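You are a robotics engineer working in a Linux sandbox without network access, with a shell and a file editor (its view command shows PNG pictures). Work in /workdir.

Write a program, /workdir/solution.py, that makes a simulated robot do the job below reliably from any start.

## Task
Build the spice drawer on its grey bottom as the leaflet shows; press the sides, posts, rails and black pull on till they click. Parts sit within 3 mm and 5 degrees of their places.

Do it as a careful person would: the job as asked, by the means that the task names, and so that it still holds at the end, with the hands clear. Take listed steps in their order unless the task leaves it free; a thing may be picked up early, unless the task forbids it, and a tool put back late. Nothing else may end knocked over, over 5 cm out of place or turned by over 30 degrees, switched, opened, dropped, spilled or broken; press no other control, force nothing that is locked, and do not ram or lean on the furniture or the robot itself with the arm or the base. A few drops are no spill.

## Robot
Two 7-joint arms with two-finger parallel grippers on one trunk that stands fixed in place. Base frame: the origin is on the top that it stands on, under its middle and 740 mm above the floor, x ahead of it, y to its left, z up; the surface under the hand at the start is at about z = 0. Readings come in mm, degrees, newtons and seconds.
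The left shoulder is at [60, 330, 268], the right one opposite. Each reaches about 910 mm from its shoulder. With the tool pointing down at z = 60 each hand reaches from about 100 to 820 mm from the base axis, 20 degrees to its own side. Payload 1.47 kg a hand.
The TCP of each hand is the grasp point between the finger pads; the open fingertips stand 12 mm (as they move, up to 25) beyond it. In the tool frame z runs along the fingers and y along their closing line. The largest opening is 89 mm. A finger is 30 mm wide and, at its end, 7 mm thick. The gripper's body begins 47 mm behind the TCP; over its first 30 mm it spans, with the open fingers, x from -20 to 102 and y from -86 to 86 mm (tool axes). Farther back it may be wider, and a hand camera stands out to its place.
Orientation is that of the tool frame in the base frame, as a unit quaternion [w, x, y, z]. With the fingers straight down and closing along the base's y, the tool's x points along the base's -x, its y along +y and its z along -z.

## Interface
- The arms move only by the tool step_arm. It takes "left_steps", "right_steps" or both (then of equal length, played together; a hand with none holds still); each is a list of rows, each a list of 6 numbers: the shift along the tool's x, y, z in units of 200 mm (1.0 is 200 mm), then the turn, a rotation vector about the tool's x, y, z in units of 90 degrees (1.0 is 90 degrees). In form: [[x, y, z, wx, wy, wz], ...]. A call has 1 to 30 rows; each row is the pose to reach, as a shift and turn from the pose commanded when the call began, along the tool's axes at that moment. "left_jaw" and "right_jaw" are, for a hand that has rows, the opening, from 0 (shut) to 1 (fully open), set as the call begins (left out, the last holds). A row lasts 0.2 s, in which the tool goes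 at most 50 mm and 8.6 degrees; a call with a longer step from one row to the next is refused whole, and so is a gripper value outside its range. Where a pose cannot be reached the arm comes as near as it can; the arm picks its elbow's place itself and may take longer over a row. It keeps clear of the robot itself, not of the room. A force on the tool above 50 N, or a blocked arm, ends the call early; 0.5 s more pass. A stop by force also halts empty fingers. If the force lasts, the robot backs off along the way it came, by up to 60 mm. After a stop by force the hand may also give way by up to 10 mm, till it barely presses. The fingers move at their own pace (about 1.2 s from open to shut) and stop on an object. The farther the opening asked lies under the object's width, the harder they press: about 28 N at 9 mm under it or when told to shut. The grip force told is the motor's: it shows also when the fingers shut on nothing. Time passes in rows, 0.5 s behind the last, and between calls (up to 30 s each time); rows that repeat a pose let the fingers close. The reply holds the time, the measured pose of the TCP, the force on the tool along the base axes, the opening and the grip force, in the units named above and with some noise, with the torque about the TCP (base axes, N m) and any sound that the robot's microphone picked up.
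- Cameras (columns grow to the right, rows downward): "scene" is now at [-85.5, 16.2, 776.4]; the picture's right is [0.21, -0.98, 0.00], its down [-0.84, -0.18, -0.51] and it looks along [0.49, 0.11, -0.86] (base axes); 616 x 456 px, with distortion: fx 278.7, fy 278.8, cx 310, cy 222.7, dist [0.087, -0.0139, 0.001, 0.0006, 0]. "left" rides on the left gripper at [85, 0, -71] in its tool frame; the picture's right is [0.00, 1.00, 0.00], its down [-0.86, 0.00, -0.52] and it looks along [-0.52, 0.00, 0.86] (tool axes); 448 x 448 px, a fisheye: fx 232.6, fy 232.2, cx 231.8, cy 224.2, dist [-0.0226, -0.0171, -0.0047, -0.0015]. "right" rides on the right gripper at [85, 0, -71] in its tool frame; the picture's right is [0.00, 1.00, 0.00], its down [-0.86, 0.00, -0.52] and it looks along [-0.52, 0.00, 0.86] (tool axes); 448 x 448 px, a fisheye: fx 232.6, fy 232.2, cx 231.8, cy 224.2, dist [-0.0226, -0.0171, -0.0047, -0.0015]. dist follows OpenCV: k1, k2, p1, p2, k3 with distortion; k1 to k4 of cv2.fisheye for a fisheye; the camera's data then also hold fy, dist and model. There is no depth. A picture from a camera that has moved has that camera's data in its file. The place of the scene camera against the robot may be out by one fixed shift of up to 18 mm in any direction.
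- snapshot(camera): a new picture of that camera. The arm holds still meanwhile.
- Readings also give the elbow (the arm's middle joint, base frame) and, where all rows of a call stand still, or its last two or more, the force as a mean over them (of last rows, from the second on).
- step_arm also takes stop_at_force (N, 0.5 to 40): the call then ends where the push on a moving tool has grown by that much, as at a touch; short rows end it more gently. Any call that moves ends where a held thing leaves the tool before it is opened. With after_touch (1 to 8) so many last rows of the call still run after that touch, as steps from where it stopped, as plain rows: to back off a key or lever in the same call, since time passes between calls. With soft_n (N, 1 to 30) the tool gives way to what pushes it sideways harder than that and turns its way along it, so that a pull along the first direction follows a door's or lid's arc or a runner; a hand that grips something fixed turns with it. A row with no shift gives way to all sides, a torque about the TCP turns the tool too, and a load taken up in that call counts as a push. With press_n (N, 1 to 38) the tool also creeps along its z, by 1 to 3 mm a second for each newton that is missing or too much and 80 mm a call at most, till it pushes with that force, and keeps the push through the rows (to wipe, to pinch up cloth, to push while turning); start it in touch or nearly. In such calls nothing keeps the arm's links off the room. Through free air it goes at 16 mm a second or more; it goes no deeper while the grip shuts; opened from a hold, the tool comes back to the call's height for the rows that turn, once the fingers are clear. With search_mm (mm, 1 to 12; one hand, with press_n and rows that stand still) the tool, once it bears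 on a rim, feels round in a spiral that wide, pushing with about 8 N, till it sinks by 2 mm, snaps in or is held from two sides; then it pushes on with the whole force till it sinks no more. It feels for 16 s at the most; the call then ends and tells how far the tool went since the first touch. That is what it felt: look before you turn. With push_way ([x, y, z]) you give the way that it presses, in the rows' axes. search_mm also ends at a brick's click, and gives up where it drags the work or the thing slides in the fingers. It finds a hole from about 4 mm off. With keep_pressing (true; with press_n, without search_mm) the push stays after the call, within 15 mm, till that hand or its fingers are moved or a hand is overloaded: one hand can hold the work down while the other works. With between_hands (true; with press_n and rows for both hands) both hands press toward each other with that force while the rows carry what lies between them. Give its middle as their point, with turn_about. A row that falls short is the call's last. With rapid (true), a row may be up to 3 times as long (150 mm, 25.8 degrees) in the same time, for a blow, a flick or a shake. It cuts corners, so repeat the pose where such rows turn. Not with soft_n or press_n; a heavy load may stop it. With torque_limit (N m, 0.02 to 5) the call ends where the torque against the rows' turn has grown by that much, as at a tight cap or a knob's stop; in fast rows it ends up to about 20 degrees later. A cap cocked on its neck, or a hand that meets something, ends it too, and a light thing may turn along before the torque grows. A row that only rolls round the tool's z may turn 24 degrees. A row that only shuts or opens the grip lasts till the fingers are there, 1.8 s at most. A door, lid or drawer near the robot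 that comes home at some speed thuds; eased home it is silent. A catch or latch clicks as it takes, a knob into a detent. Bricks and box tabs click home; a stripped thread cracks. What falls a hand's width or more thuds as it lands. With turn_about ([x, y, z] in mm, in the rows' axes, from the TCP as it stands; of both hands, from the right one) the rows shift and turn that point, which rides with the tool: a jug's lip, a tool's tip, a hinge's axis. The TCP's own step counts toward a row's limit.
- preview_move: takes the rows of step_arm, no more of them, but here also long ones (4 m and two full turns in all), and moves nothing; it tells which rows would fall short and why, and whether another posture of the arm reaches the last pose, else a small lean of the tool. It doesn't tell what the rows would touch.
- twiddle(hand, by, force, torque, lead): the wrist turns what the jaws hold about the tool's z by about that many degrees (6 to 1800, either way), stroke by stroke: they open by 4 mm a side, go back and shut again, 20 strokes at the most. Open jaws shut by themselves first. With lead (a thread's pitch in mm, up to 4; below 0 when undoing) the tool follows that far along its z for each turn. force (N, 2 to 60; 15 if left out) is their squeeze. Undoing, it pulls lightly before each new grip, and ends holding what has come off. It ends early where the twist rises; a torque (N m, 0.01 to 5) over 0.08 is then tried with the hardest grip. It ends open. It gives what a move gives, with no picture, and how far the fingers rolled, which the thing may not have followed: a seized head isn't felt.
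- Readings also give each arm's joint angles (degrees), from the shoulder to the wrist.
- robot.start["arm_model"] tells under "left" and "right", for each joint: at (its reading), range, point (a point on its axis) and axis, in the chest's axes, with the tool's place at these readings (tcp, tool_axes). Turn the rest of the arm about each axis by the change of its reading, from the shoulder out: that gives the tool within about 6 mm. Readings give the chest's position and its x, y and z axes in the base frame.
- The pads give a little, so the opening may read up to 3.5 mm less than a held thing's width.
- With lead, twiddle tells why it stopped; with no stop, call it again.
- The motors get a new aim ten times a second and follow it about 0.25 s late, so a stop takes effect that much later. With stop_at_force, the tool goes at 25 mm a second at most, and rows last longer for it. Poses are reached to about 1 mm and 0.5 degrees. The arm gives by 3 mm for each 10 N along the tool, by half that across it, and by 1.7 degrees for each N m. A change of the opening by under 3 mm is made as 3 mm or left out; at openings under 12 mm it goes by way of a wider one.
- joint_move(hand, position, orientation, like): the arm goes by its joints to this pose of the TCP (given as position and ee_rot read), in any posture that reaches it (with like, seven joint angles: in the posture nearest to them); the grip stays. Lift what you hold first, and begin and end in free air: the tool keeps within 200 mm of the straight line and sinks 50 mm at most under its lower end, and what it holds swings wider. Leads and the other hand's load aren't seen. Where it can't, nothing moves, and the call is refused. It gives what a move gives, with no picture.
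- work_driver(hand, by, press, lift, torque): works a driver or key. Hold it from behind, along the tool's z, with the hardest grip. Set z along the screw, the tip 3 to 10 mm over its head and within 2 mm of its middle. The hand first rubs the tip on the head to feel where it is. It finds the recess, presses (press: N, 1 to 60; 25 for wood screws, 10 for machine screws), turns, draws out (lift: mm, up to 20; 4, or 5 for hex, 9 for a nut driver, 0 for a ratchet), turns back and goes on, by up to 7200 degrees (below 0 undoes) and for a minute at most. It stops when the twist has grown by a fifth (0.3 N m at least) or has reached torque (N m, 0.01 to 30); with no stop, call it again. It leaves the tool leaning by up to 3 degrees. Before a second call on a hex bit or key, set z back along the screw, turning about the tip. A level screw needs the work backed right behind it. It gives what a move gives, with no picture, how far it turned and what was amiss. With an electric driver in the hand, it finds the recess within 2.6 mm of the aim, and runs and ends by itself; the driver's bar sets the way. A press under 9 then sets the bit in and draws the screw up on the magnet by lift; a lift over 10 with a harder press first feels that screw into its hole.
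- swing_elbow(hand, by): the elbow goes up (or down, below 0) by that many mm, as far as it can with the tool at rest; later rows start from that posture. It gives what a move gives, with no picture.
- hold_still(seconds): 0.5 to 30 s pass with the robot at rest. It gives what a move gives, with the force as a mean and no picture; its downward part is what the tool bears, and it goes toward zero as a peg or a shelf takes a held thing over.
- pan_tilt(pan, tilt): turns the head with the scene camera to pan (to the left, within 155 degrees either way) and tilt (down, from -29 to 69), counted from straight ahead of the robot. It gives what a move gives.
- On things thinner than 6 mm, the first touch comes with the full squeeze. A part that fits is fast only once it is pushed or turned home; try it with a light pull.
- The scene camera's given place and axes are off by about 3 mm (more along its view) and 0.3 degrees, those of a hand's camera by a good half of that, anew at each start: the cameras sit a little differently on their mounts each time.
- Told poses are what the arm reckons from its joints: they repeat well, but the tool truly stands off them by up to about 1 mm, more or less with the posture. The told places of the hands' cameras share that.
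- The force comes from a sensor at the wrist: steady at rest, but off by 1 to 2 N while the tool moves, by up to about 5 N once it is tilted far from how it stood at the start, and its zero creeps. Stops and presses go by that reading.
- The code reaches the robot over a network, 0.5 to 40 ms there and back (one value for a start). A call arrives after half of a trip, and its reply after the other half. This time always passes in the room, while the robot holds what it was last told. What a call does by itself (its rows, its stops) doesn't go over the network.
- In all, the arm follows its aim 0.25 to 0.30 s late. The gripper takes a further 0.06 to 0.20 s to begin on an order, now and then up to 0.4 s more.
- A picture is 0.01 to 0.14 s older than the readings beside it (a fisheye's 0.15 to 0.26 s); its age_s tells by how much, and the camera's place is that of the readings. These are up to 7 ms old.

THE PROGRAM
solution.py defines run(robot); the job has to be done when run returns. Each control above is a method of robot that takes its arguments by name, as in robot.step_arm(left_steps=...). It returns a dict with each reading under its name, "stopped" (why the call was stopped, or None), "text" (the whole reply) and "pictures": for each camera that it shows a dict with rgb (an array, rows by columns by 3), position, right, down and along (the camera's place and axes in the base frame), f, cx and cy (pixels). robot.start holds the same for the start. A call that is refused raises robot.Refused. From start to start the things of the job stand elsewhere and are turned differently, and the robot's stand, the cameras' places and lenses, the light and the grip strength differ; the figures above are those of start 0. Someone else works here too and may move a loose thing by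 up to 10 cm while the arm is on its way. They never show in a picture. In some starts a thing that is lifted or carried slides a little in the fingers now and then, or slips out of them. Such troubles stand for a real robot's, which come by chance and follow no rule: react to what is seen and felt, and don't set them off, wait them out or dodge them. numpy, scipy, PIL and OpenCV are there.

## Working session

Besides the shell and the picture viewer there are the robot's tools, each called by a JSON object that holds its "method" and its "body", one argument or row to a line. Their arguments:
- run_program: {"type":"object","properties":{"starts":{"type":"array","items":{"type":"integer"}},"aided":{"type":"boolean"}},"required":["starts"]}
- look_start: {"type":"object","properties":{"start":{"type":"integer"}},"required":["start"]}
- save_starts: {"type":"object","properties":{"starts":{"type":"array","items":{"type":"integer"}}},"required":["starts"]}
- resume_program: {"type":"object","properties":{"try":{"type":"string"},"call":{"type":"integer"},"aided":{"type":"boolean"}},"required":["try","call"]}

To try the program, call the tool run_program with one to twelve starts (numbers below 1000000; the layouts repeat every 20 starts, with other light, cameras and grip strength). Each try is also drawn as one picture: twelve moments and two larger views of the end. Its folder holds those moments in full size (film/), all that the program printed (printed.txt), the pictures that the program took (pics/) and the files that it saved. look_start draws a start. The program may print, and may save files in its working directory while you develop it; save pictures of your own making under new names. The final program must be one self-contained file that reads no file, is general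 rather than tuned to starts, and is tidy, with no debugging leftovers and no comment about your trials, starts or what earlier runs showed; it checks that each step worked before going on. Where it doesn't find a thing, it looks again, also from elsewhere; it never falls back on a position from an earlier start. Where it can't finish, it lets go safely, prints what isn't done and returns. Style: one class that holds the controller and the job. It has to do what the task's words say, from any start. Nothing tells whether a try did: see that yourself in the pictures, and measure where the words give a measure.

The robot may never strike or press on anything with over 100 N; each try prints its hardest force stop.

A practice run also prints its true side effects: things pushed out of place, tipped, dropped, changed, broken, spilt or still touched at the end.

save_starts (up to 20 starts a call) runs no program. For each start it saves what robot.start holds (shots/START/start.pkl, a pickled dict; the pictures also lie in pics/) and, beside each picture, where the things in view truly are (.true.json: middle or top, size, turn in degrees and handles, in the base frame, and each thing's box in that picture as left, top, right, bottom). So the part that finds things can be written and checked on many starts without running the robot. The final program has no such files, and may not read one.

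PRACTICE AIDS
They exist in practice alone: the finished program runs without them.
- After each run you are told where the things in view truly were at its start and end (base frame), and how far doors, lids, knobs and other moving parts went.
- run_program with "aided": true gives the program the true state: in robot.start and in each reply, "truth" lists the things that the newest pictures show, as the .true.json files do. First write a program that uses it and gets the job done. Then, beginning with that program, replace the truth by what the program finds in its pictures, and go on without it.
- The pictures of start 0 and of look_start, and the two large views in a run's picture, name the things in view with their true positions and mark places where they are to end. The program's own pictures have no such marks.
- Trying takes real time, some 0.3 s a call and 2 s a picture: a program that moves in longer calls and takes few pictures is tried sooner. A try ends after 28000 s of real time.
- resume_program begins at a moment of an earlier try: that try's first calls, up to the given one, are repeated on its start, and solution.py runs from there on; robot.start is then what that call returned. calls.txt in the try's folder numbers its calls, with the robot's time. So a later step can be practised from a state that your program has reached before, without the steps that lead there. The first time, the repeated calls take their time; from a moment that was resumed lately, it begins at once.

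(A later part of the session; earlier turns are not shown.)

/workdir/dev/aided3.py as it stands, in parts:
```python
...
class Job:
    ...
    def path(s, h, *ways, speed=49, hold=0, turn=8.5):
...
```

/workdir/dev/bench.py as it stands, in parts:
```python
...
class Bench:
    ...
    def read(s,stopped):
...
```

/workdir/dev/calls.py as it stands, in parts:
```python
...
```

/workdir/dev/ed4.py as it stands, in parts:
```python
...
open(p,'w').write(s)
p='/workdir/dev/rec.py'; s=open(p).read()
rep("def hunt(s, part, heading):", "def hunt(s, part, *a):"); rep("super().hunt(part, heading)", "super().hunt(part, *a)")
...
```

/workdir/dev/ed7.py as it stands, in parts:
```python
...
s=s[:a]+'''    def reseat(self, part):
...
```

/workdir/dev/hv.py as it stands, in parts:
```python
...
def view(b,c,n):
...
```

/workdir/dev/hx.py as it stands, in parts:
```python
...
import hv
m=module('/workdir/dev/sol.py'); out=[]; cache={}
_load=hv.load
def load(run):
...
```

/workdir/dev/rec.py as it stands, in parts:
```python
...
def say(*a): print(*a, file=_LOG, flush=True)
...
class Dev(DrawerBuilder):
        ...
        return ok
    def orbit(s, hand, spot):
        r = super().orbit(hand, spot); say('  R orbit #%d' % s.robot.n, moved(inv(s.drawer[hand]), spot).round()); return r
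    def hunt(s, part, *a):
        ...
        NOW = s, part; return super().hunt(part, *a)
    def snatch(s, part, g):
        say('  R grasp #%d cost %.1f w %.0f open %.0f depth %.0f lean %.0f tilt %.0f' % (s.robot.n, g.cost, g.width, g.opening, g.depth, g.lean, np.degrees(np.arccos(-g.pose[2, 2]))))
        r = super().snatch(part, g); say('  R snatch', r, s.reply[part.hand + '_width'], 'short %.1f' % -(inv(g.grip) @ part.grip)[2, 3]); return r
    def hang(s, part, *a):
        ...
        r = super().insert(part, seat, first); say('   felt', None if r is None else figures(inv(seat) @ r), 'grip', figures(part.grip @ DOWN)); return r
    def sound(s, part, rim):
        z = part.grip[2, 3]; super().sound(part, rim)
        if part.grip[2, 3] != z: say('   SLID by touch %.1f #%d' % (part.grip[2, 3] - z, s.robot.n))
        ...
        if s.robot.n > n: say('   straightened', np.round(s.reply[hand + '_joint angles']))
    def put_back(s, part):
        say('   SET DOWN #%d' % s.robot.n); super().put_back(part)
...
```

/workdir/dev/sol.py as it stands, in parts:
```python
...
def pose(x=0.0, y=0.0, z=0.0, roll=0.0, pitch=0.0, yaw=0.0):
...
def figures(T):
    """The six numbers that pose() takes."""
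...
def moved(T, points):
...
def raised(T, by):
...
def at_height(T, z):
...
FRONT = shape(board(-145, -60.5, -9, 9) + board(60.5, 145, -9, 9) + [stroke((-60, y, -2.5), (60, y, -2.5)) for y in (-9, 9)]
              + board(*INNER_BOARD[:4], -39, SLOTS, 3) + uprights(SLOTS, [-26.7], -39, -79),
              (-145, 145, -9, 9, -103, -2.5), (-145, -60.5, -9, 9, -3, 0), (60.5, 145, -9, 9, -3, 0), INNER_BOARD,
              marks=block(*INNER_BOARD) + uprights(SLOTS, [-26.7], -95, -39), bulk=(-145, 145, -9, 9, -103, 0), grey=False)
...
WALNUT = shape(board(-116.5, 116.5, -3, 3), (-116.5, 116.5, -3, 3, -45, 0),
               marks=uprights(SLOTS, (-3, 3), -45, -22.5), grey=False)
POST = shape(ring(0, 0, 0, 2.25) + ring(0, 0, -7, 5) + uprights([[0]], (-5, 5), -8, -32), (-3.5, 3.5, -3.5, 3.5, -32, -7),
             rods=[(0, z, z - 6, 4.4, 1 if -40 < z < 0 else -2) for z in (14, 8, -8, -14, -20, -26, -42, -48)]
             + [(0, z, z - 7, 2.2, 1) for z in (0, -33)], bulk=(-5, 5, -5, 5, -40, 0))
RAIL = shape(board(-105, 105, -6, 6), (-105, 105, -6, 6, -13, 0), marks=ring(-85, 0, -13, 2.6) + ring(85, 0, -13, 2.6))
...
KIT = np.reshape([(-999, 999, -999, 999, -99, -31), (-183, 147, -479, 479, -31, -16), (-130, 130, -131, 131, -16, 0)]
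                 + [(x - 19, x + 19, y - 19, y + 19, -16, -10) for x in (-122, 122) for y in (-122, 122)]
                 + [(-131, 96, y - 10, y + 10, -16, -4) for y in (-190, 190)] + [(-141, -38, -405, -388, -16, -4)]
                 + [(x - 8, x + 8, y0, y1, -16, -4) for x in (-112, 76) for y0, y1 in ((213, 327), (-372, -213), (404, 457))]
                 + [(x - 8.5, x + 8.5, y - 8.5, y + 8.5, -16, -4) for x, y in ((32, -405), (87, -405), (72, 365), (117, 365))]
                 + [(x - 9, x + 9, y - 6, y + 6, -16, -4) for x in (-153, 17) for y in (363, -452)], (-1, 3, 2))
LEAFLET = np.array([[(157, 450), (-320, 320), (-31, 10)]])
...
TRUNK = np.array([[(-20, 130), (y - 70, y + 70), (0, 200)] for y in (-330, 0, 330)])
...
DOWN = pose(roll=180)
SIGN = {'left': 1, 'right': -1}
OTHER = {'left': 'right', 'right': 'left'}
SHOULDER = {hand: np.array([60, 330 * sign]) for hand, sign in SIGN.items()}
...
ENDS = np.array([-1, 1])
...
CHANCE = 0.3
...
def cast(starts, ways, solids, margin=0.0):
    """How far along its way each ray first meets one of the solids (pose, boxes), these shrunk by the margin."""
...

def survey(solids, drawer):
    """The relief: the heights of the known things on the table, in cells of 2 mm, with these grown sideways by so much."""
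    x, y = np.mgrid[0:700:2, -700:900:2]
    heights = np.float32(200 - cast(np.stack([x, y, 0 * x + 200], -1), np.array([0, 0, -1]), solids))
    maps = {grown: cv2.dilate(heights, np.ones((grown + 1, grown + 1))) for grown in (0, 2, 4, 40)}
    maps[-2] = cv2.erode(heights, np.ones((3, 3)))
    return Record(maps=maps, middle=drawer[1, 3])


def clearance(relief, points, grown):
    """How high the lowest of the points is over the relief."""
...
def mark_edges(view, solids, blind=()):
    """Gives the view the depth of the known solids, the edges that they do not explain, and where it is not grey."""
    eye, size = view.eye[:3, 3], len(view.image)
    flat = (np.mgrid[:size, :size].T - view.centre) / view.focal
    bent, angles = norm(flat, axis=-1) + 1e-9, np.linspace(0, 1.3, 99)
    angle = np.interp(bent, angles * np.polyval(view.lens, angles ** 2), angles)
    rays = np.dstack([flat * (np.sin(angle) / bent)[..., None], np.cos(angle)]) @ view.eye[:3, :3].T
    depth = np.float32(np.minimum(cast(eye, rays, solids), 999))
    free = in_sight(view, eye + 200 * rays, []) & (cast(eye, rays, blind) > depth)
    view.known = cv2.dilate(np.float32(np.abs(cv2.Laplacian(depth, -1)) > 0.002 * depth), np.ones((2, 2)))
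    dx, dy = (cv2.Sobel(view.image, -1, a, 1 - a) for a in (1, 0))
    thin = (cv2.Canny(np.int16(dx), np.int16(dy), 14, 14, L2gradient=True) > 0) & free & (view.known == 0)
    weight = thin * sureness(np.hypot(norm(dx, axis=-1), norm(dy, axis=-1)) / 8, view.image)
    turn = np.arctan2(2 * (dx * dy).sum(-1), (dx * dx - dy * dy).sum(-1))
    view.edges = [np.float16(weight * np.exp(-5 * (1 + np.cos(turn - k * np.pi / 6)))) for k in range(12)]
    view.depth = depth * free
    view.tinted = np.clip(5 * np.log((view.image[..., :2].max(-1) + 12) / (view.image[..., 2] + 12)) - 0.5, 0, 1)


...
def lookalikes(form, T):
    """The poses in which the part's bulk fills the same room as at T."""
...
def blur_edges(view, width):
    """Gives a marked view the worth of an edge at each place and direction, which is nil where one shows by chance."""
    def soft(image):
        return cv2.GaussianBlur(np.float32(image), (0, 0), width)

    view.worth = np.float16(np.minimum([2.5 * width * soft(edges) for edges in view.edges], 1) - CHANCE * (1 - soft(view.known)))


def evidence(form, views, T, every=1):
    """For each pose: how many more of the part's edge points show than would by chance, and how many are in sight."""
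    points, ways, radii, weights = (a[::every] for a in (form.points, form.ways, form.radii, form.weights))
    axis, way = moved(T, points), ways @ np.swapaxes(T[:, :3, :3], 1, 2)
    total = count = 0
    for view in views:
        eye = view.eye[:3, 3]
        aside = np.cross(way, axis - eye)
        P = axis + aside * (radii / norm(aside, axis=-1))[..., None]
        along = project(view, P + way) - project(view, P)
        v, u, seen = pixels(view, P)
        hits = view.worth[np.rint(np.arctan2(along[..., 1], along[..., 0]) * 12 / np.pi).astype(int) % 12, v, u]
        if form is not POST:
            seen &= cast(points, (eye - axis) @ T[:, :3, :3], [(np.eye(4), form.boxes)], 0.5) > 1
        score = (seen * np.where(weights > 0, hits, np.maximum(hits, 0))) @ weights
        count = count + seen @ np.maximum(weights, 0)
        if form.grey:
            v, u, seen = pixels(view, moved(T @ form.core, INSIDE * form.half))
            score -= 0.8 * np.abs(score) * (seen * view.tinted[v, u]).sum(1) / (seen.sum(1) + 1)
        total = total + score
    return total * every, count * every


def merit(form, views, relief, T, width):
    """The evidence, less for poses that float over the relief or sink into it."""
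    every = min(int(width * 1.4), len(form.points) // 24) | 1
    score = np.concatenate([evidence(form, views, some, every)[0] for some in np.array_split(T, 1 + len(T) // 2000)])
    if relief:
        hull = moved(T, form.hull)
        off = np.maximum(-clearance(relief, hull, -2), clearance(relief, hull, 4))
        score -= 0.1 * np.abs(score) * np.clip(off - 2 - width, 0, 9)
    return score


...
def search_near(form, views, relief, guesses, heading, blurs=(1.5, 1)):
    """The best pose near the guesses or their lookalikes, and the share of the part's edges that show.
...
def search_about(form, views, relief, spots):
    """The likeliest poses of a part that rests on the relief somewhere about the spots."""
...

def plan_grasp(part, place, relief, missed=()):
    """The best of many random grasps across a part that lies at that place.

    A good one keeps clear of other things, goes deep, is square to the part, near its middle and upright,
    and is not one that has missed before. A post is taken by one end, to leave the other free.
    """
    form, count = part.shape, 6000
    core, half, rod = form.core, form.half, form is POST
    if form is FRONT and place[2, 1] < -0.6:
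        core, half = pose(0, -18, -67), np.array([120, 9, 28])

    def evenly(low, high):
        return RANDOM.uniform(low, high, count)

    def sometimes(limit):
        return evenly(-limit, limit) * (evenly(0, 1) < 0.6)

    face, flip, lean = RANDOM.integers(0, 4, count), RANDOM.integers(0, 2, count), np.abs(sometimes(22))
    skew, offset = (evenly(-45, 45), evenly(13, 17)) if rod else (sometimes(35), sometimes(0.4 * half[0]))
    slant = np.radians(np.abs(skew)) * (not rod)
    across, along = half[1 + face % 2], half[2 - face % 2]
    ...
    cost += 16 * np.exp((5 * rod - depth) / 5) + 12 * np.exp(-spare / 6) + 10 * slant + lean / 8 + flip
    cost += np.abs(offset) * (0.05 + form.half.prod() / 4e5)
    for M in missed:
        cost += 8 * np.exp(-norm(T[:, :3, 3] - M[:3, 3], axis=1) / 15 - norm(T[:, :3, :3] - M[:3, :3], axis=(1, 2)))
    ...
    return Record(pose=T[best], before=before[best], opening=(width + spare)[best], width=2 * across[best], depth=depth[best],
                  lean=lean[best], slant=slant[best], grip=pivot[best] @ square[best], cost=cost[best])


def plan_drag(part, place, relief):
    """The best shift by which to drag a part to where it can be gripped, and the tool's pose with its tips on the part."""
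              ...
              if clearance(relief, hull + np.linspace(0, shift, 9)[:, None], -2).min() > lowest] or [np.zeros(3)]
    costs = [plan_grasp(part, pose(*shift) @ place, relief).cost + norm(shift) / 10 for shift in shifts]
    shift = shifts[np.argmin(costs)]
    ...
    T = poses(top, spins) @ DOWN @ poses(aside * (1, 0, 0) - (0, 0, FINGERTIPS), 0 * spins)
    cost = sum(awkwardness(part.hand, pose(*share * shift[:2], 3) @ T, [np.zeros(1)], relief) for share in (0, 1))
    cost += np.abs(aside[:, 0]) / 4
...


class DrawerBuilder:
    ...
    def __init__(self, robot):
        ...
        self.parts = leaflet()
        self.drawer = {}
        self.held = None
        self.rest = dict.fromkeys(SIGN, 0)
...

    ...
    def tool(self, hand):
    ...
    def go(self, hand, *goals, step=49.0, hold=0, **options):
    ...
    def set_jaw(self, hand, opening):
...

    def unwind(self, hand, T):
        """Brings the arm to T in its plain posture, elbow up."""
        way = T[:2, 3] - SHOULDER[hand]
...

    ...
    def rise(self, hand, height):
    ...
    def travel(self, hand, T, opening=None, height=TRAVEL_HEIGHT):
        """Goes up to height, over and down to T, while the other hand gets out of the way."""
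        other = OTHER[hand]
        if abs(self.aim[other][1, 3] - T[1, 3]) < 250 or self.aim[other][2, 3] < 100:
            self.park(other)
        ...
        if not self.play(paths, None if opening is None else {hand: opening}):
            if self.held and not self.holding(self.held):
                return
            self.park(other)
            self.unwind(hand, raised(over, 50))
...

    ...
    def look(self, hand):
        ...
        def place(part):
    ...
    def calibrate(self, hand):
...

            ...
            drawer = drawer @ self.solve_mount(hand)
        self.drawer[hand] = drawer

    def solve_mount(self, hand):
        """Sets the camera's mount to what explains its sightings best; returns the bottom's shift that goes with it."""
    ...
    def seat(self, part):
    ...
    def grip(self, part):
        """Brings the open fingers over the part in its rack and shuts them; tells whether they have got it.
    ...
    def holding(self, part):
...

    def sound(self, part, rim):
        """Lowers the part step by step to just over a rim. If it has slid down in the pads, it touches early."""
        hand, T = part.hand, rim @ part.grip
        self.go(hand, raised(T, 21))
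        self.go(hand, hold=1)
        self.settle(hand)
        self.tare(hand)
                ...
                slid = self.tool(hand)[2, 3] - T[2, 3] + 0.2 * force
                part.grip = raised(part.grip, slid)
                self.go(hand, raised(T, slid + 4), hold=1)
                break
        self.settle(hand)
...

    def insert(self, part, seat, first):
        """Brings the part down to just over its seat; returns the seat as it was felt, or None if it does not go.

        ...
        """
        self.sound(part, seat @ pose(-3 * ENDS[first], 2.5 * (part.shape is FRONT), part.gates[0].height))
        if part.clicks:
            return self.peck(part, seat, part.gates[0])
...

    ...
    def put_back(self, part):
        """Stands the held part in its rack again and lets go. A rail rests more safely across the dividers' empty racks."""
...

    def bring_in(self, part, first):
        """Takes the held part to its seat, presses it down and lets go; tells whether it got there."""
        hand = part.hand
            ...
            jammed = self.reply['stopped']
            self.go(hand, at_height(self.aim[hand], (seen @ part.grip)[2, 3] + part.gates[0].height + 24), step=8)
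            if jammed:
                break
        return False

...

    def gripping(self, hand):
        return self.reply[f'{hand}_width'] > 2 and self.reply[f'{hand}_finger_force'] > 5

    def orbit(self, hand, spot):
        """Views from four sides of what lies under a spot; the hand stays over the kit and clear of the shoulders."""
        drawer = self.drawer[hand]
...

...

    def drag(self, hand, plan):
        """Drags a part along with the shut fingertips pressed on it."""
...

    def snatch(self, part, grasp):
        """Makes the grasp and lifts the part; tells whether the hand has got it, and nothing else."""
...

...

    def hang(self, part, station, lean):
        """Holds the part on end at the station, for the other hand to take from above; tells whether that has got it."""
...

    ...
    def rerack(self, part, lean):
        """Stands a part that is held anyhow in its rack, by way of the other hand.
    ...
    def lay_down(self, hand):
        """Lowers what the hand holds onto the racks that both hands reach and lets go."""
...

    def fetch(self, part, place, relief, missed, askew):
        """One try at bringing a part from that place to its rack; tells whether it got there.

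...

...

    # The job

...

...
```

```bash
cd /workdir; cat /tmp/bash_jobs.1000/55202139a461/std*; cat > /tmp/t.py <<'EOF'
import pickle,numpy as np
np.set_printoptions(precision=2,suppress=True,linewidth=170)
R=pickle.load(open('/tmp/hx0.pkl','rb'))+pickle.load(open('/tmp/hx1.pkl','rb'))
for r in R:
    r['ok']=None if r['err'] is None else np.linalg.norm(r['err'])<14
    if 'pull' in r['name']: r['ok']=not (r['run']=='043_start87' and r['call']>968)
    E=r['E']; s=E[:,0]/(E[:,1]+3)+.3; r['all']=E[:,0].sum()/(E[:,1].sum()+10)+.3
    w=E[:,1]/E[:,1].sum(); o=np.argsort(s); cw=np.cumsum(w[o]); ww=np.diff(np.r_[0,np.minimum(cw,.5)]); r['low']=(s[o]*ww).sum()/.5
    e=r['eyes']/np.linalg.norm(r['eyes'],axis=1,keepdims=True); h=r['half']; area=np.abs(e)@[h[1]*h[2],h[0]*h[2],h[0]*h[1]]; a=area/area.max()
    r['area']=(E[:,0]*a).sum()/((E[:,1]*a).sum()+10)+.3
    r['seen']=E[:,1].mean()/r['full']
for kind in ('post','other'):
  for ok in (True,False):
    S=[r for r in R if r['ok']==ok and ('post' in r['name'])==(kind=='post')]
    print(kind,ok,len(S))
    for k in ('share','all','low','area','seen'): print('   ',k,np.percentile([r[k] for r in S],[0,5,10,25,50,75,90,100]))
for r in R:
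    if r['ok']==False: print(r['run'][:3],r['run'][9:],r['name'],r['call'],r['q'].astype(int),'%.2f %.2f %.2f %.2f seen %.2f'%(r['share'],r['all'],r['low'],r['area'],r['seen']),int(np.linalg.norm(r['err'] if r['err'] is not None else 0))) if r['call']<900 else 0
EOF
python /tmp/t.py
```

```text
real	13m55.727s
user	24m31.641s
sys	0m24.618s
post True 110
    share [0.37 0.42 0.44 0.49 0.54 0.6  0.63 0.68]
    all [0.35 0.43 0.44 0.49 0.53 0.59 0.62 0.68]
    low [0.33 0.35 0.36 0.4  0.45 0.54 0.57 0.64]
    area [0.35 0.42 0.44 0.48 0.53 0.57 0.62 0.67]
    seen [0.17 0.5  0.5  0.8  0.97 1.   1.   1.  ]
post False 46
    share [0.33 0.37 0.38 0.41 0.42 0.43 0.46 0.53]
    all [0.3  0.35 0.37 0.39 0.42 0.43 0.45 0.57]
    low [nan nan nan nan nan nan nan nan]
    area [0.3  0.34 0.37 0.39 0.41 0.43 0.45 0.57]
    seen [0.   0.42 0.47 0.5  0.81 0.9  0.95 1.  ]
other True 206
    share [0.35 0.37 0.38 0.45 0.52 0.59 0.62 0.69]
    all [0.27 0.37 0.39 0.52 0.56 0.59 0.62 0.69]
    low [0.19 0.32 0.35 0.46 0.51 0.54 0.57 0.64]
    area [0.24 0.36 0.39 0.52 0.56 0.6  0.62 0.69]
    seen [0.11 0.19 0.19 0.36 0.57 0.61 0.68 0.81]
other False 40
    share [0.35 0.44 0.45 0.5  0.53 0.55 0.57 0.61]
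    all [0.21 0.21 0.23 0.24 0.29 0.5  0.52 0.59]
    low [0.16 0.17 0.18 0.19 0.22 0.44 0.47 0.48]
    area [0.17 0.18 0.19 0.21 0.26 0.45 0.48 0.53]
    seen [0.07 0.16 0.2  0.26 0.35 0.39 0.5  0.51]
034 43 post 1 436 [108 -80  31  93 -28  92] 0.33 0.32 0.31 0.31 seen 0.54 235
039 71 walnut divider 3 492 [142 -94   7  -6  -2 -88] 0.49 0.50 0.43 0.45 seen 0.34 128
039 71 walnut divider 3 518 [142 -86  12  -6  -5 -88] 0.51 0.50 0.46 0.43 seen 0.36 122
039 71 walnut divider 3 544 [137 -84  22  -6  -1 -88] 0.52 0.52 0.48 0.46 seen 0.35 116
039 71 walnut divider 3 568 [139 -81  36  -6 -16 -87] 0.51 0.51 0.48 0.46 seen 0.35 116
039 71 walnut divider 3 594 [142 -89   7  -6  -3 -88] 0.50 0.51 0.46 0.44 seen 0.34 124
039 71 walnut divider 3 618 [137 -88  14  -6   5 -89] 0.49 0.49 0.44 0.42 seen 0.36 119
039 71 walnut divider 3 642 [137 -92  15  -6  -6 -88] 0.50 0.50 0.44 0.42 seen 0.37 122
039 71 walnut divider 3 666 [137 -88  15  -6  -5 -88] 0.49 0.49 0.43 0.42 seen 0.38 119
039 71 walnut divider 3 690 [137 -82  21  -6  -8 -88] 0.51 0.50 0.46 0.43 seen 0.36 115
043 80 front 174 [ -15  646  -13   99    0 -180] 0.43 0.44 0.35 0.45 seen 0.25 266
043 84 post 1 633 [ 114 -129   56  122   -3    4] 0.44 0.45 0.43 0.45 seen 0.81 188
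043 84 post 1 653 [ 113 -128   56  135   -9    0] 0.47 0.47 0.43 0.47 seen 0.81 188
043 84 post 1 689 [-116  -90   35  -92  -15   90] 0.48 0.45 0.34 0.44 seen 0.42 136
043 84 post 1 849 [-116  -85   37 -104   17  -90] 0.46 0.44 0.31 0.45 seen 0.38 141
035 161 front 420 [ 36 170  34 -18   2   0] 0.35 0.33 0.19 0.28 seen 0.39 217
035 161 front 460 [ 77 645  -8 104   2   1] 0.48 0.47 0.32 0.48 seen 0.07 284
035 173 post 3 811 [-226  264  -27  -41    2 -144] 0.53 0.30 nan 0.30 seen 0.00 246
043 85 post 3 801 [ 19 339  -3 146 -14   0] 0.38 0.38 0.37 0.38 seen 1.00 37
043 85 post 3 841 [  25  339   -3  -72   15 -178] 0.38 0.38 0.35 0.38 seen 1.00 34
043 85 post 3 881 [  18  339   -4   41   -8 -170] 0.38 0.38 0.36 0.38 seen 0.98 36
043 92 oak divider 1 225 [ 145 -202    4    5   -1  -90] 0.49 0.36 0.18 0.29 seen 0.40 396
043 92 oak divider 1 261 [ 148 -274    5  175    1  -91] 0.56 0.23 0.17 0.19 seen 0.42 464
043 92 oak divider 1 287 [ 148 -260    5  175   -1  -91] 0.55 0.27 0.20 0.24 seen 0.33 451
043 92 oak divider 1 323 [ 148 -293    6  174   -2  -90] 0.57 0.24 0.20 0.20 seen 0.39 482
043 92 oak divider 1 349 [ 148 -273    5  175    0  -91] 0.52 0.24 0.17 0.18 seen 0.37 463
043 92 oak divider 1 369 [ 148 -257    5  174    1  -91] 0.54 0.24 0.18 0.21 seen 0.13 448
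043 92 oak divider 1 395 [ 147 -306    6  175    1  -90] 0.51 0.24 0.19 0.21 seen 0.41 494
043 92 oak divider 1 415 [ 148 -300    5  174   -1  -91] 0.55 0.22 0.20 0.21 seen 0.16 488
043 92 oak divider 1 441 [ 148 -267    4  175    1  -91] 0.52 0.25 0.19 0.20 seen 0.44 458
043 92 oak divider 1 461 [ 148 -291    5  174   -1  -91] 0.54 0.21 0.17 0.17 seen 0.26 480
043 92 oak divider 1 481 [ 148 -291    5  175   -1  -91] 0.54 0.21 0.16 0.17 seen 0.23 480
043 92 oak divider 1 507 [ 148 -260    5  175   -1  -91] 0.53 0.25 0.18 0.20 seen 0.51 451
043 92 oak divider 1 537 [ 148 -269    5  174   -1  -91] 0.58 0.25 0.22 0.22 seen 0.34 460
043 92 oak divider 1 557 [ 148 -267    6  174    0  -91] 0.53 0.24 0.19 0.21 seen 0.20 458
043 92 oak divider 1 583 [ 148 -262    5  175   -1  -91] 0.53 0.29 0.20 0.24 seen 0.35 453
043 92 oak divider 1 613 [ 148 -293    5  174   -1  -91] 0.56 0.24 0.21 0.21 seen 0.39 482
043 92 oak divider 1 663 [ 148 -234    5   -6   -2  -91] 0.61 0.29 0.24 0.26 seen 0.32 427
043 92 oak divider 1 689 [ 148 -242    5  175   -1  -91] 0.57 0.28 0.23 0.25 seen 0.36 435
043 92 oak divider 1 709 [ 147 -293    5  175   -1  -91] 0.56 0.22 0.18 0.18 seen 0.20 482
043 92 oak divider 1 733 [ 148 -269    5  175   -1  -91] 0.55 0.24 0.20 0.22 seen 0.40 459
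043 92 oak divider 1 763 [ 148 -255    5  175   -1  -91] 0.58 0.27 0.21 0.23 seen 0.33 446
043 92 oak divider 1 783 [ 148 -264    5 -174    0   89] 0.53 0.24 0.18 0.20 seen 0.20 455/tmp/t.py:8: RuntimeWarning: invalid value encountered in divide
  w=E[:,1]/E[:,1].sum(); o=np.argsort(s); cw=np.cumsum(w[o]); ww=np.diff(np.r_[0,np.minimum(cw,.5)]); r['low']=(s[o]*ww).sum()/.5
```

```bash
cd /workdir; python dev/calls.py 043_start92 462 463 | cut -c1-100; grep -E "mount|see_drawer" runs/043_start92/dev.txt | sed -E 's/ +/ /g' | head -24; python dev/tr.py 043_start92 bottom,side,back 100 260 | cut -c1-250 | head -5;  bash dev/rl.sh 039_start71 | head -5 | cut -c1-200; python dev/tr.py 039_start71 walnut 440 520 | cut -c1-250 | head
```

```text
462 step_ l 11 jaw 0 [325.5 219.9 199.2] F [ 0.4 -1.5 -0.1] w 0.0 22.8  
463 step_ l 7  [325.5 219.8 199. ] F [ 0.5 -1.3 -0.2] w 0.0 22.7  
 mount right [ 1.66 0.96 -3.33 -0.09 0.09 0.04]
 mount right [ 1.67 0.95 -3.33 -0.09 0.09 0.04]
 mount left [-0.29 -0.65 -1.31 0.2 0.1 0.05]
 mount left [-0.32 -0.62 -1.3 0.21 0.1 0.05]
 mount left [-1.44 -0.62 -1.3 0.21 0.33 0.01]
 fit see_drawer [-0.74 0.45 0.57 -0.01 0. 0.17] 0.93 69
 fit see_drawer [ 0. 0. 0.01 -0. 0. 0. ] 0.93 70
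 mount right [ 1.06 0.97 -3.33 -0.09 0.24 -0.07]
 fit see_drawer [-0.92 0.27 -0.26 -0. 0. 0.16] 0.90 55
 fit see_drawer [-0.02 -0.01 -0.01 -0. 0. 0.01] 0.90 50
 fit see_drawer [ 0.43 -0.53 0.35 0. 0. 0.08] 0.86 77
 fit see_drawer [-0.2 0.01 -0.01 0. 0. 0.01] 0.86 34
 fit see_drawer [ 0.28 -0.03 -0.09 -0.01 -0.01 0.04] 0.88 109
 fit see_drawer [-0.12 0.01 0. -0. 0. -0. ] 0.90 62
 fit see_drawer [ 2.43 -0.14 -0.44 0. 0. 0.32] 0.77 139
 fit see_drawer [-0.02 -0.14 0. 0. 0. -0.07] 0.80 64
 fit see_drawer [ 0.12 0.07 -0.5 -0.01 0.02 0.07] 0.77 159
 fit see_drawer [ 0.04 -0.14 0.01 0. 0. -0.07] 0.77 91
128 drawer ba [441, 220, 59] t0; left draw [323, 344, 54] t0; right dra [323, 96, 54] t0
208 drawer ba [441, 220, 59] t0; left draw [323, 344, 54] t0; right dra [323, 96, 54] t0; drawer bo [323, 220, 23] t0
210 drawer ba [441, 220, 59] t0; left draw [323, 344, 54] t0; right dra [323, 96, 54] t0
212 drawer ba [441, 220, 59] t0; left draw [323, 344, 54] t0; right dra [323, 96, 54] t0; drawer bo [323, 220, 23] t0
218 drawer ba [441, 220, 59] t0; left draw [323, 344, 54] t0; right dra [323, 96, 54] t0
== 039_start71
 | felt None
 retrieve walnut divider 3 #399
 found [-27 -214 -1 -90 0 -19] 0.59 e[-0.1 0.2 0.1] tilt 90 (3) | grasp #420 c5.7 w 45 open 60 depth 6 lean 0 tilt 0 | snatch True 44.8 short -0.0 | hang True #432 6.1 | in hand [-0.7 4.6 -0.3 -10.9 -
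 found [142 -94 7 -6 -2 -88] 0.49 e[86.5 -93.2 -16.1] tilt 0 (4) | grasp #492 c8.4 w 6 open 11 depth 13 lean 0 tilt 6 | snatch False 10.6 short -0.0
441 walnut di [429, 70, 54] t0; walnut di [372, 70, 54] t0; walnut di [380, -1, 298] t90
450 walnut di [429, 70, 54] t0; walnut di [372, 70, 54] t0; walnut di [394, 40, 301] t67
452 walnut di [429, 70, 54] t0; walnut di [372, 70, 54] t0; walnut di [422, -11, 301] t67
454 walnut di [429, 70, 54] t0; walnut di [372, 70, 54] t0; walnut di [373, -42, 300] t67
456 walnut di [429, 70, 54] t0; walnut di [372, 70, 54] t0; walnut di [338, 4, 300] t67
465 walnut di [429, 70, 54] t0; walnut di [372, 70, 54] t0; walnut di [317, 331, 46] t4
```

```bash
cd /workdir; cat > dev/ed8.py <<'EOF'
s=open('/workdir/dev/sol_v10.py').read()
def rep(a,b):
    global s
    assert s.count(a)==1,(s.count(a),a); s=s.replace(a,b)

# relief with niches and vain spots
rep('''def survey(solids, drawer):
    """The relief: the heights of the known things on the table, in cells of 2 mm, with these grown sideways by so much."""
    x, y = np.mgrid[0:700:2, -700:900:2]
    heights = np.float32(200 - cast(np.stack([x, y, 0 * x + 200], -1), np.array([0, 0, -1]), solids))
    maps = {grown: cv2.dilate(heights, np.ones((grown + 1, grown + 1))) for grown in (0, 2, 4, 40)}
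    maps[-2] = cv2.erode(heights, np.ones((3, 3)))
    return Record(maps=maps, middle=drawer[1, 3])
''','''def survey(solids, niches, drawer, tried):
    """The relief: the heights of the known things on the table, in cells of 2 mm, with these grown sideways by so much.

    Shrunk, it has the niches cut out of it. It also keeps the spots that were tried in vain.
    """
    x, y = np.mgrid[0:700:2, -700:900:2]
    ground, up = np.stack([x, y, 0 * x], -1), np.array([0, 0, 1])
    heights = np.float32(200 - cast(ground + 200 * up, -up, solids))
    maps = {grown: cv2.dilate(heights, np.ones((grown + 1, grown + 1))) for grown in (0, 2, 4, 40)}
    maps[-2] = cv2.erode(np.minimum(heights, cast(ground, up, niches)), np.ones((3, 3)))
    return Record(maps=maps, middle=drawer[1, 3], tried=np.reshape(tried, (-1, 3)))


def vain_tries(form, relief, T):
    """How many of the spots that were tried in vain lie at the part, if it lies at T."""
    return (np.abs(moved(inv(T @ form.core), relief.tried)) < form.half + 20).all(-1).sum(-1)
''')
rep('''    """The evidence, less for poses that float over the relief or sink into it."""''',
    '''    """The evidence, less for poses that float over the relief, sink into it or were tried in vain."""''')
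rep('''        score -= 0.1 * np.abs(score) * np.clip(off - 2 - width, 0, 9)
''','''        score -= 0.1 * np.abs(score) * np.minimum(np.maximum(off - 2 - width, 0) + 0.7 * vain_tries(form, relief, T), 9)
''')
# smaller views
rep('''    view.edges = [np.float16(weight * np.exp(-5 * (1 + np.cos(turn - k * np.pi / 6)))) for k in range(12)]
''','''    view.edges = [np.uint8(255 * weight * np.exp(-5 * (1 + np.cos(turn - k * np.pi / 6)))) for k in range(12)]
''')
rep('''    view.worth = np.float16(np.minimum([2.5 * width * soft(edges) for edges in view.edges], 1) - CHANCE * (1 - soft(view.known)))
''','''    chance = CHANCE * (1 - soft(view.known))
    view.worth = np.array([np.int8(np.rint(np.minimum(width * soft(edges), 100) - 100 * chance)) for edges in view.edges])
''')
rep('''    """Gives a marked view the worth of an edge at each place and direction, which is nil where one shows by chance."""''',
    '''    """Gives a marked view the worth of an edge at each place and direction, in percent: nil where one shows by chance."""''')
rep('''.astype(int) % 12, v, u]
        if form''','''.astype(int) % 12, v, u] / 100
        if form''')
# grasps
rep('''def plan_grasp(part, place, relief, missed=()):
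    """The best of many random grasps across a part that lies at that place.

    A good one keeps clear of other things, goes deep, is square to the part, near its middle and upright,
    and is not one that has missed before. A post is taken by one end, to leave the other free.
    """
    form, count = part.shape, 6000
''','''def random_grasp(part, place, relief, missed):
    """The best of many random grasps across a part that lies at that place.

    A good one keeps clear of other things, goes deep, is square to the part, near its middle and upright,
    and is not one that has missed before. A post is handy only if it is taken by one end, which leaves the other free.
    """
    form, count = part.shape, 2000
''')
rep('''    skew, offset = (evenly(-45, 45), evenly(13, 17)) if rod else (sometimes(35), sometimes(0.4 * half[0]))
''','''    skew, offset = (evenly(-45, 45), 15 - sometimes(33) % 33) if rod else (sometimes(35), sometimes(0.4 * half[0]))
    handy = (offset > 13) | (not rod)
''')
rep('''    cost += np.abs(offset) * (0.05 + form.half.prod() / 4e5)
''','''    cost += np.abs(offset) * (0.05 + form.half.prod() / 4e5) + 5 * ~handy
''')
rep('''                  lean=lean[best], slant=slant[best], grip=pivot[best] @ square[best], cost=cost[best])

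''','''                  lean=lean[best], slant=slant[best], grip=pivot[best] @ square[best], handy=handy[best], cost=cost[best])


def plan_grasp(part, place, relief, missed=(), rounds=15):
    return min((random_grasp(part, place, relief, missed) for _ in range(rounds)), key=lambda grasp: grasp.cost)

''')
rep("costs = [plan_grasp(part, pose(*shift) @ place, relief).cost +","costs = [plan_grasp(part, pose(*shift) @ place, relief, rounds=3).cost +")
rep("pose(*share * shift[:2], 3) @ T","pose(*share * shift[:2], -2) @ T")
# state
rep('''        self.drawer = {}
''','''        self.kit = {}
        self.drawer = {}
''')
rep('''        self.drawer[hand] = drawer

''','''        self.kit[hand] = self.drawer[hand] = drawer

''')
# travel
rep('''        """Goes up to height, over and down to T, while the other hand gets out of the way."""
        other = OTHER[hand]
''','''        """Goes up to height, over and down to T, while the other hand gets out of the way; stops where its load slips out."""
        other, loaded = OTHER[hand], self.gripping(hand)
''')
rep('''            if self.held and not self.holding(self.held):
                return
''','''            if loaded and not self.gripping(hand):
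                return
''')
rep('''    def gripping(self, hand):
        return self.reply[f'{hand}_width'] > 2 and self.reply[f'{hand}_finger_force'] > 5

''','')
rep('''    def unwind(self, hand, T):
''','''    def gripping(self, hand):
        return self.reply[f'{hand}_width'] > 2 and self.reply[f'{hand}_finger_force'] > 5

    def unwind(self, hand, T):
''')
# sounding
rep('''        """Lowers the part step by step to just over a rim. If it has slid down in the pads, it touches early."""
''','''        """Lowers the part step by step to just over a rim. If it has slid down in the pads, it touches early.

        A walnut divider, which is held off its middle, droops as it slides.
        """
''')
rep('''                part.grip = raised(part.grip, slid)
                self.go(hand, raised(T, slid + 4), hold=1)
''','''                droop = 0.3 * slid * (part.shape is WALNUT)
                part.grip = raised(part.grip, slid - 2.5 * droop) @ pose(pitch=-droop)
                self.go(hand, raised(T, slid + 4), raised(rim @ part.grip, 4), hold=1)
''')
rep('''        self.sound(part, seat @ pose(-3 * ENDS[first], 2.5 * (part.shape is FRONT), part.gates[0].height))
''','''        overlap = 3 * max(1, part.gates[0].short)
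        self.sound(part, seat @ pose(-overlap * ENDS[first], 2.5 * (part.shape is FRONT), part.gates[0].height))
''')
rep('''    def bring_in(self, part, first):
''','''    def withdraw(self, hand, height):
        """Lifts a part out again, rocking it where it sticks lest the frame come along; tells whether it came freely."""
        start = self.aim[hand]
        for rock in (0, 4, -4, 8, -8, 12, -12):
            self.go(hand, at_height(start, self.aim[hand][2, 3]) @ pose(pitch=rock))
            if self.go(hand, at_height(self.aim[hand], height), step=5, stop_at_force=4 + abs(rock) / 4):
                return rock == 0
        raise RuntimeError('a part is stuck half way in')

    def bring_in(self, part, first):
''')
rep('''            self.go(hand, at_height(self.aim[hand], (seen @ part.grip)[2, 3] + part.gates[0].height + 24), step=8)
            if jammed:
''','''            if not self.withdraw(hand, (seen @ part.grip)[2, 3] + part.gates[0].height + 24) or jammed:
''')
open('/workdir/dev/sol.py','w').write(s)
EOF
python dev/ed8.py; python - <<'EOF'
import sys; sys.path.insert(0,'/workdir/dev')
import numpy as np
from sol import *
# sign check of the droop: tool fixed, where does the model put the ends?
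g=pose(29,0,-8)@DOWN; tool=g.copy(); slid=9.; droop=.3*slid
g2=raised(g,slid-2.5*droop)@pose(pitch=-droop)
print(moved(tool@inv(g2),np.array([[-116,0,-45.],[0,0,-22.5],[116,0,-45]])).round(1))
EOF
```

```text
[[-114.    -0.   -54. ]
 [   0.8   -0.   -26.1]
 [ 117.8    0.   -43.1]]
```

```bash
cd /workdir; python - <<'EOF'
s=open('/workdir/dev/sol.py').read()
def rep(a,b):
    global s
    assert s.count(a)==1,(s.count(a),a); s=s.replace(a,b)
def between(a,b,new):
    global s
    i=s.index(a); j=s.index(b,i); s=s[:i]+new+s[j:]
rep('''    def sound(self, part, rim):
''','''    def sound(self, part, rim, droops=False):
''')
rep('''        A walnut divider, which is held off its middle, droops as it slides.
''','''        A part that is held off its middle droops at its far end as it slides.
''')
rep("droop = 0.3 * slid * (part.shape is WALNUT)","droop = 0.3 * slid * droops")
rep('''        overlap = 3 * max(1, part.gates[0].short)
        self.sound(part, seat @ pose(-overlap * ENDS[first], 2.5 * (part.shape is FRONT), part.gates[0].height))
''','''        rim = pose(-3 * max(1, part.gates[0].short) * ENDS[first], 2.5 * (part.shape is FRONT), part.gates[0].height)
        self.sound(part, seat @ rim, droops=part.shape is WALNUT and first == 1)
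''')
rep("step=5, stop_at_force=4 + abs(rock) / 4)","step=2.5, stop_at_force=5)")
between('    def orbit(self, hand, spot):','    def drag(self, hand, plan):','''    def orbit(self, hand, spot, relief):
        """Views from four sides of what lies under a spot; the hand stays over the kit and clear of the shoulders."""
        drawer, views = self.drawer[hand], []
        xy = moved(drawer, moved(inv(drawer), spot).clip((-180, -450, 0), (90, 450, 999)))[:2]
        for shoulder in SHOULDER.values():
            xy = shoulder + (xy - shoulder) * max(1, 240 / norm(xy - shoulder))
        with contextlib.suppress(RuntimeError, self.robot.Refused):
            self.travel(hand, pose(*xy, max(spot[2], 55 - clearance(relief, np.array([[*xy, 0]]), 40))) @ DOWN, 0)
            T = self.aim[hand]
            for yaw in (105, 35, -35, -105):
                if self.go(hand, T @ pose(yaw=yaw), hold=2):
                    views.append(self.look(hand))
            self.go(hand, T)
        return views

    def hunt(self, part, case):
        """Looks about for a part, and again from close by wherever it seems to lie; returns its pose and the relief.

        A find has to show more clearly the farther it is from the hand and from where the part was last held,
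        and the more often its place has been tried in vain, and less so as the hunt goes on.
        """
        hand, form, drawer = part.hand, part.shape, self.drawer[part.hand]
        self.rise(hand, 200)
        solids = [(drawer, KIT), (np.eye(4), TRUNK)] + self.solids(hand, part)
        places = [part.home, self.seat(part)]
        relief, views, spots, finds = survey(solids, [(T, form.boxes) for T in places], drawer, case.tried), [], [], []
        starts = [case.next] * int(norm(case.next - case.last) > 40) + [case.last]
        around = case.last + [(-110, 0), (130, 0), (0, 160 * SIGN[hand]), (0, -160 * SIGN[hand])]
        for xy in (*starts, part.home[:2, 3] + (60, 60 * SIGN[hand]), drawer[:2, 3], *around):
            spots.append(np.r_[xy, 200])
            for closer in range(4):
                for view in self.orbit(hand, spots[-1], relief):
                    mark_edges(view, solids, [(drawer, LEAFLET), (np.eye(4), TRUNK)])
                    views = views[-15:] + [view]
                if not views:
                    break
                found = search_near(form, views, relief, search_about(form, views, relief, spots) + places, case.heading)
                middle = (found.pose @ form.core)[:3, 3]
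                if closer and norm(middle[:2] - spots[-1][:2]) < 30:
                    found = search_near(form, views[-4 if form is POST else -8:], relief, [found.pose], case.heading)
                    doubt = norm(middle[:2] - starts, axis=1).min() / 3000 + 0.02 * vain_tries(form, relief, found.pose)
                    finds.append((found.share - doubt, found.pose))
                    share, place = max(finds, key=lambda find: find[0])
                    if share > 0.47 - 0.035 * len(finds):
                        return place, relief
                    break
                floor = middle[2] - clearance(relief, middle[None], 40)
                spots.append(np.r_[middle[:2], max(100, max(floor, middle[2]) + 2 * form.half[1:].max() + 50)])
        raise RuntimeError(f'the {part.name} is not to be found')

''')
between('    def snatch(self, part, grasp):','    def hang(self','''    def snatch(self, part, grasp, case):
        """Makes the grasp and lifts the part; tells whether the hand has got it, and nothing else.

        Fingers that shut on nothing count much against the place.
        """
        def got_it(slant):
            most = 1.2 if part.shape is POST else 4 + 25 * slant
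            return self.gripping(hand) and -7 < self.reply[f'{hand}_width'] - grasp.width < most

        hand, T, above = part.hand, grasp.pose, raised(grasp.before, 40)
        self.travel(hand, above, grasp.opening)
        self.go(hand, grasp.before, T, step=5, stop_at_force=5)
        short = -(inv(T) @ self.tool(hand))[2, 3]
        part.grip = grasp.grip @ pose(z=-short)
        if short < grasp.depth - 1:
            self.set_jaw(hand, 0)
            if got_it(grasp.slant):
                T = self.aim[hand]
                if self.go(hand, raised(T, 60), step=5, stop_at_force=20) and got_it(grasp.slant / 4):
                    return True
                self.go(hand, T, step=5, stop_at_force=8)
            elif not self.gripping(hand):
                case.tried += case.tried[-1:] * 2
            self.set_jaw(hand, grasp.opening)
        self.go(hand, self.aim[hand] @ pose(z=min(0, short - grasp.depth - 4)), above)
        return False

''')
between('    def fetch(self, part','    # The job','''    def fetch(self, part, place, relief, case, askew):
        """One try at bringing a part from that place to its rack; tells whether it got there.

        If it lies too close to other things to be gripped well, it is only dragged or lifted into the open.
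        If it is merely askew in its rack, it is lifted and set down again.
        """
        grasp, vain = plan_grasp(part, place, relief, case.missed), vain_tries(part.shape, relief, place)
        if grasp.cost + 5 * len(case.missed) > 20:
            detour = plan_drag(part, place, relief)
            if detour.cost + 5 + 4 * (vain - len(case.missed)) < grasp.cost:
                self.drag(part.hand, detour)
                return False
        case.missed.append(grasp.pose)
        if grasp.cost > 50 or not self.snatch(part, grasp, case):
            return False
        case.last, case.missed, case.tried = None, [], []
        if not askew or part.grip[2, 2] > -0.9:
            return grasp.handy and self.rerack(part, grasp.lean)
        self.held = part
        self.put_back(part)
        return True

    def retrieve(self, part, suspect):
        """Looks for a part and works at it till it stands in its rack; tells if it is on its seat instead.

        One that is nearly in its rack is taken to be the right way round, unless it is suspect. The case keeps where
        the part was last held, where to look next, which way it points, and the grasps and spots tried in vain.
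        """
        hand, form = part.hand, part.shape
        case = Record(last=None, next=None, heading=(self.tool(hand) @ inv(part.grip))[:3, 0], missed=[], tried=[])
        self.drawer = dict(self.kit)
        for _ in range(14):
            self.held = None
            if case.last is None:
                case.last = case.next = self.tool(hand)[:2, 3]
            for holder in filter(self.gripping, SIGN):
                self.lay_down(holder)
                case.last = case.next = self.tool(holder)[:2, 3]
            place, relief = self.hunt(part, case)
            middle = (place @ form.core)[:3, 3]
            standing = form is POST and abs(place[2, 2]) > 0.95
            if standing:
                place = pose(*middle + (0, 0, POST.half[0]))
            to_seat, to_rack = (min((figures(inv(goal) @ T) for T in lookalikes(form, place)), key=lambda q: norm(q[3:]))
                                for goal in (self.seat(part), part.home))
            if np.all(np.abs(to_seat) < (3, 3, 3, 6, 2, 2)):
                part.place = self.seat(part)
                return True
            if standing or not suspect and np.all(np.abs(to_rack) < (25, 3, 3, 8, 1.5, 2)):
                part.home = part.place = place if standing else part.home @ pose(to_rack[0])
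                return False
            askew = not suspect and form is not RAIL and np.all(np.abs(to_rack) < (30, 12, 18, 20, 12, 12))
            if askew:
                place = part.home @ pose(*to_rack)
            case.next, case.heading = middle[:2], place[:3, 0]
            case.tried.append(middle)
            with contextlib.suppress(RuntimeError, self.robot.Refused):
                if self.fetch(part, place, relief, case, askew):
                    suspect = False
                    if form is POST:
                        return False
        raise RuntimeError(f'the {part.name} cannot be picked up')

''')
open('/workdir/dev/sol.py','w').write(s)
r=open('/workdir/dev/rec.py').read()
r=r.replace('''    def orbit(s, hand, spot):
        r = super().orbit(hand, spot);''','''    def orbit(s, hand, spot, relief):
        r = super().orbit(hand, spot, relief);''').replace("def snatch(s, part, g):","def snatch(s, part, g, case):").replace("super().snatch(part, g)","super().snatch(part, g, case)").replace("lean %.0f tilt %.0f' % (s.robot.n, g.cost, g.width, g.opening, g.depth, g.lean, np.degrees(np.arccos(-g.pose[2, 2]))))","lean %.0f tilt %.0f' % (s.robot.n, g.cost, g.width, g.opening, g.depth, g.lean, np.degrees(np.arccos(-g.pose[2, 2]))), 'mid' * (not g.handy))").replace("def sound(s, part, rim):","def sound(s, part, rim, **k):").replace("super().sound(part, rim)","super().sound(part, rim, **k)")
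r=r.replace("    def put_back(s, part):","    def withdraw(s, *a):\n        r = super().withdraw(*a)\n        if not r: say('   ROCKED #%d' % s.robot.n)\n        return r\n    def put_back(s, part):")
open('/workdir/dev/rec.py','w').write(r)
EOF
python dev/lint.py dev/sol.py; grep -n "heading" dev/sol.py; cat dev/mock.py | head -50
```

```text
unused ['_', '__init__']
undefined set()
lines 1473 longest 130 over 130: 0
482:def search_near(form, views, relief, guesses, heading, blurs=(1.5, 1)):
485:    Where the pictures cannot tell, the part is taken to point along the heading.
489:    best = T[(score + 0.02 * np.abs(score) * (T[:, :3, 0] @ heading)).argmax()]
1196:                found = search_near(form, views, relief, search_about(form, views, relief, spots) + places, case.heading)
1199:                    found = search_near(form, views[-4 if form is POST else -8:], relief, [found.pose], case.heading)
1373:        case = Record(last=None, next=None, heading=(self.tool(hand) @ inv(part.grip))[:3, 0], missed=[], tried=[])
1398:            case.next, case.heading = middle[:2], place[:3, 0]
"""Dry run of the recovery on a robot that only tracks poses."""
from cases import *
import kin, replay, copy, warnings
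warnings.filterwarnings('ignore')
m=mod('sol.py'); Rot=m.Rotation
start,calls=replay.load('032_start100'); PIC=next(o for n,k,o in calls if n=='snapshot')['pictures']; PIC=list(PIC.values())[0]
class Mock:
    class Refused(Exception): pass
    def __init__(s): s.start=dict(start); s.T={}; s.w={'left':89,'right':89}; s.q={h:np.array(start[h+'_joint angles']) for h in m.SIGN}; s.hold={}; s.j={}; s.n=0
    def out(s):
        o=dict(start,stopped=None,text='',time_s=s.n); s.n+=1
        for h,T in s.T.items():
            o[h+'_position']=T[:3,3].tolist(); o[h+'_ee_rot']=np.roll(Rot.from_matrix(T[:3,:3]).as_quat(),1).tolist(); o[h+'_width']=s.w[h]; o[h+'_finger_force']=28*(s.j.get(h)==0 and s.w[h]>0); o[h+'_joint angles']=s.q[h]
        return o
    def reach(s,h,T,q0,tag):
        q,e=kin.ik(h,T[:3,3],T[:3,:3],np.array(q0,float)); s.q[h]=q
        if e>3 or tag=='jm': print('   ',tag,sys._getframe(3).f_code.co_name,sys._getframe(4).f_code.co_name,h,m.figures(T).round(),q.round(),'UNREACHED %.0f'%e if e>3 else '')
    def step_arm(s,**k):
        for h in m.SIGN:
            if h+'_steps' in k:
                prev=T0=s.T[h]
                for r in k[h+'_steps']:
                    D=m.pose(*np.array(r[:3])*200); D[:3,:3]=Rot.from_rotvec(np.array(r[3:])*90,degrees=True).as_matrix(); T=T0@D
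                    d=m.inv(prev)@T; v=Rot.from_matrix(d[:3,:3]).as_rotvec(degrees=True)
                    assert m.norm(d[:3,3])<50 and (m.norm(v)<8.6 or m.norm(v[:2])<.01 and m.norm(d[:3,3])<.01 and m.norm(v)<24),(d,v); prev=T
                s.T[h]=T; s.reach(h,T,s.q[h],'row')
                if h+'_jaw' in k: s.j[h]=k[h+'_jaw']; s.w[h]=max(k[h+'_jaw']*89,s.hold.get(h,0))
        return s.out()
    def joint_move(s,hand,position,orientation,like):
        T=m.pose(*position); T[:3,:3]=Rot.from_quat(np.roll(orientation,-1)).as_matrix(); s.T[hand]=T; s.reach(hand,T,like,'jm'); return s.out()
    def snapshot(s,camera):
        E=s.T[camera]@m.pose(85,0,-71); R=E[:3,:3]
        return dict(pictures={camera:dict(PIC,position=E[:3,3],right=R@(0,1,0),down=R@(-.86,0,-.52),along=R@(-.52,0,.86))})
for name,place in (('left side',m.pose(-10,230,3,roll=90,yaw=10)),('back',m.pose(-10,-400,2,roll=-90,yaw=170)),('post 1',m.pose(20,-290,-11,pitch=90,yaw=40)),('pull',m.pose(-130,-300,-16,roll=180,yaw=-10))):
    r=Mock(); b=m.DrawerBuilder(r); b.drawer=dict.fromkeys(m.SIGN,m.pose(323,70,31))
    for h in m.SIGN: b.unwind(h,b.parking(h))
    for p in b.parts: p.home=p.place=b.drawer['left']@p.rack
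    part=next(p for p in b.parts if p.name==name)
    for p in b.parts[:b.parts.index(part)] if 0 else []: pass
    for p in b.parts:
        if p is part: break
        p.done=True; p.place=b.seat(p)
    part.grip=b.choose_grip(part); place=b.drawer['left']@place; print(name)
    state={'p':place}
    _n=getattr(m,'_n',m.search_near); m._n=_n
    def near(form,views,relief,g,h,*a):
        if name=='pull': _n(form,views,relief,g,h,*a)
        return m.Record(pose=g[0],share=.6)
    m.search_about,m.search_near=(lambda *a:[state['p']]),near
    pb=b.put_back
```

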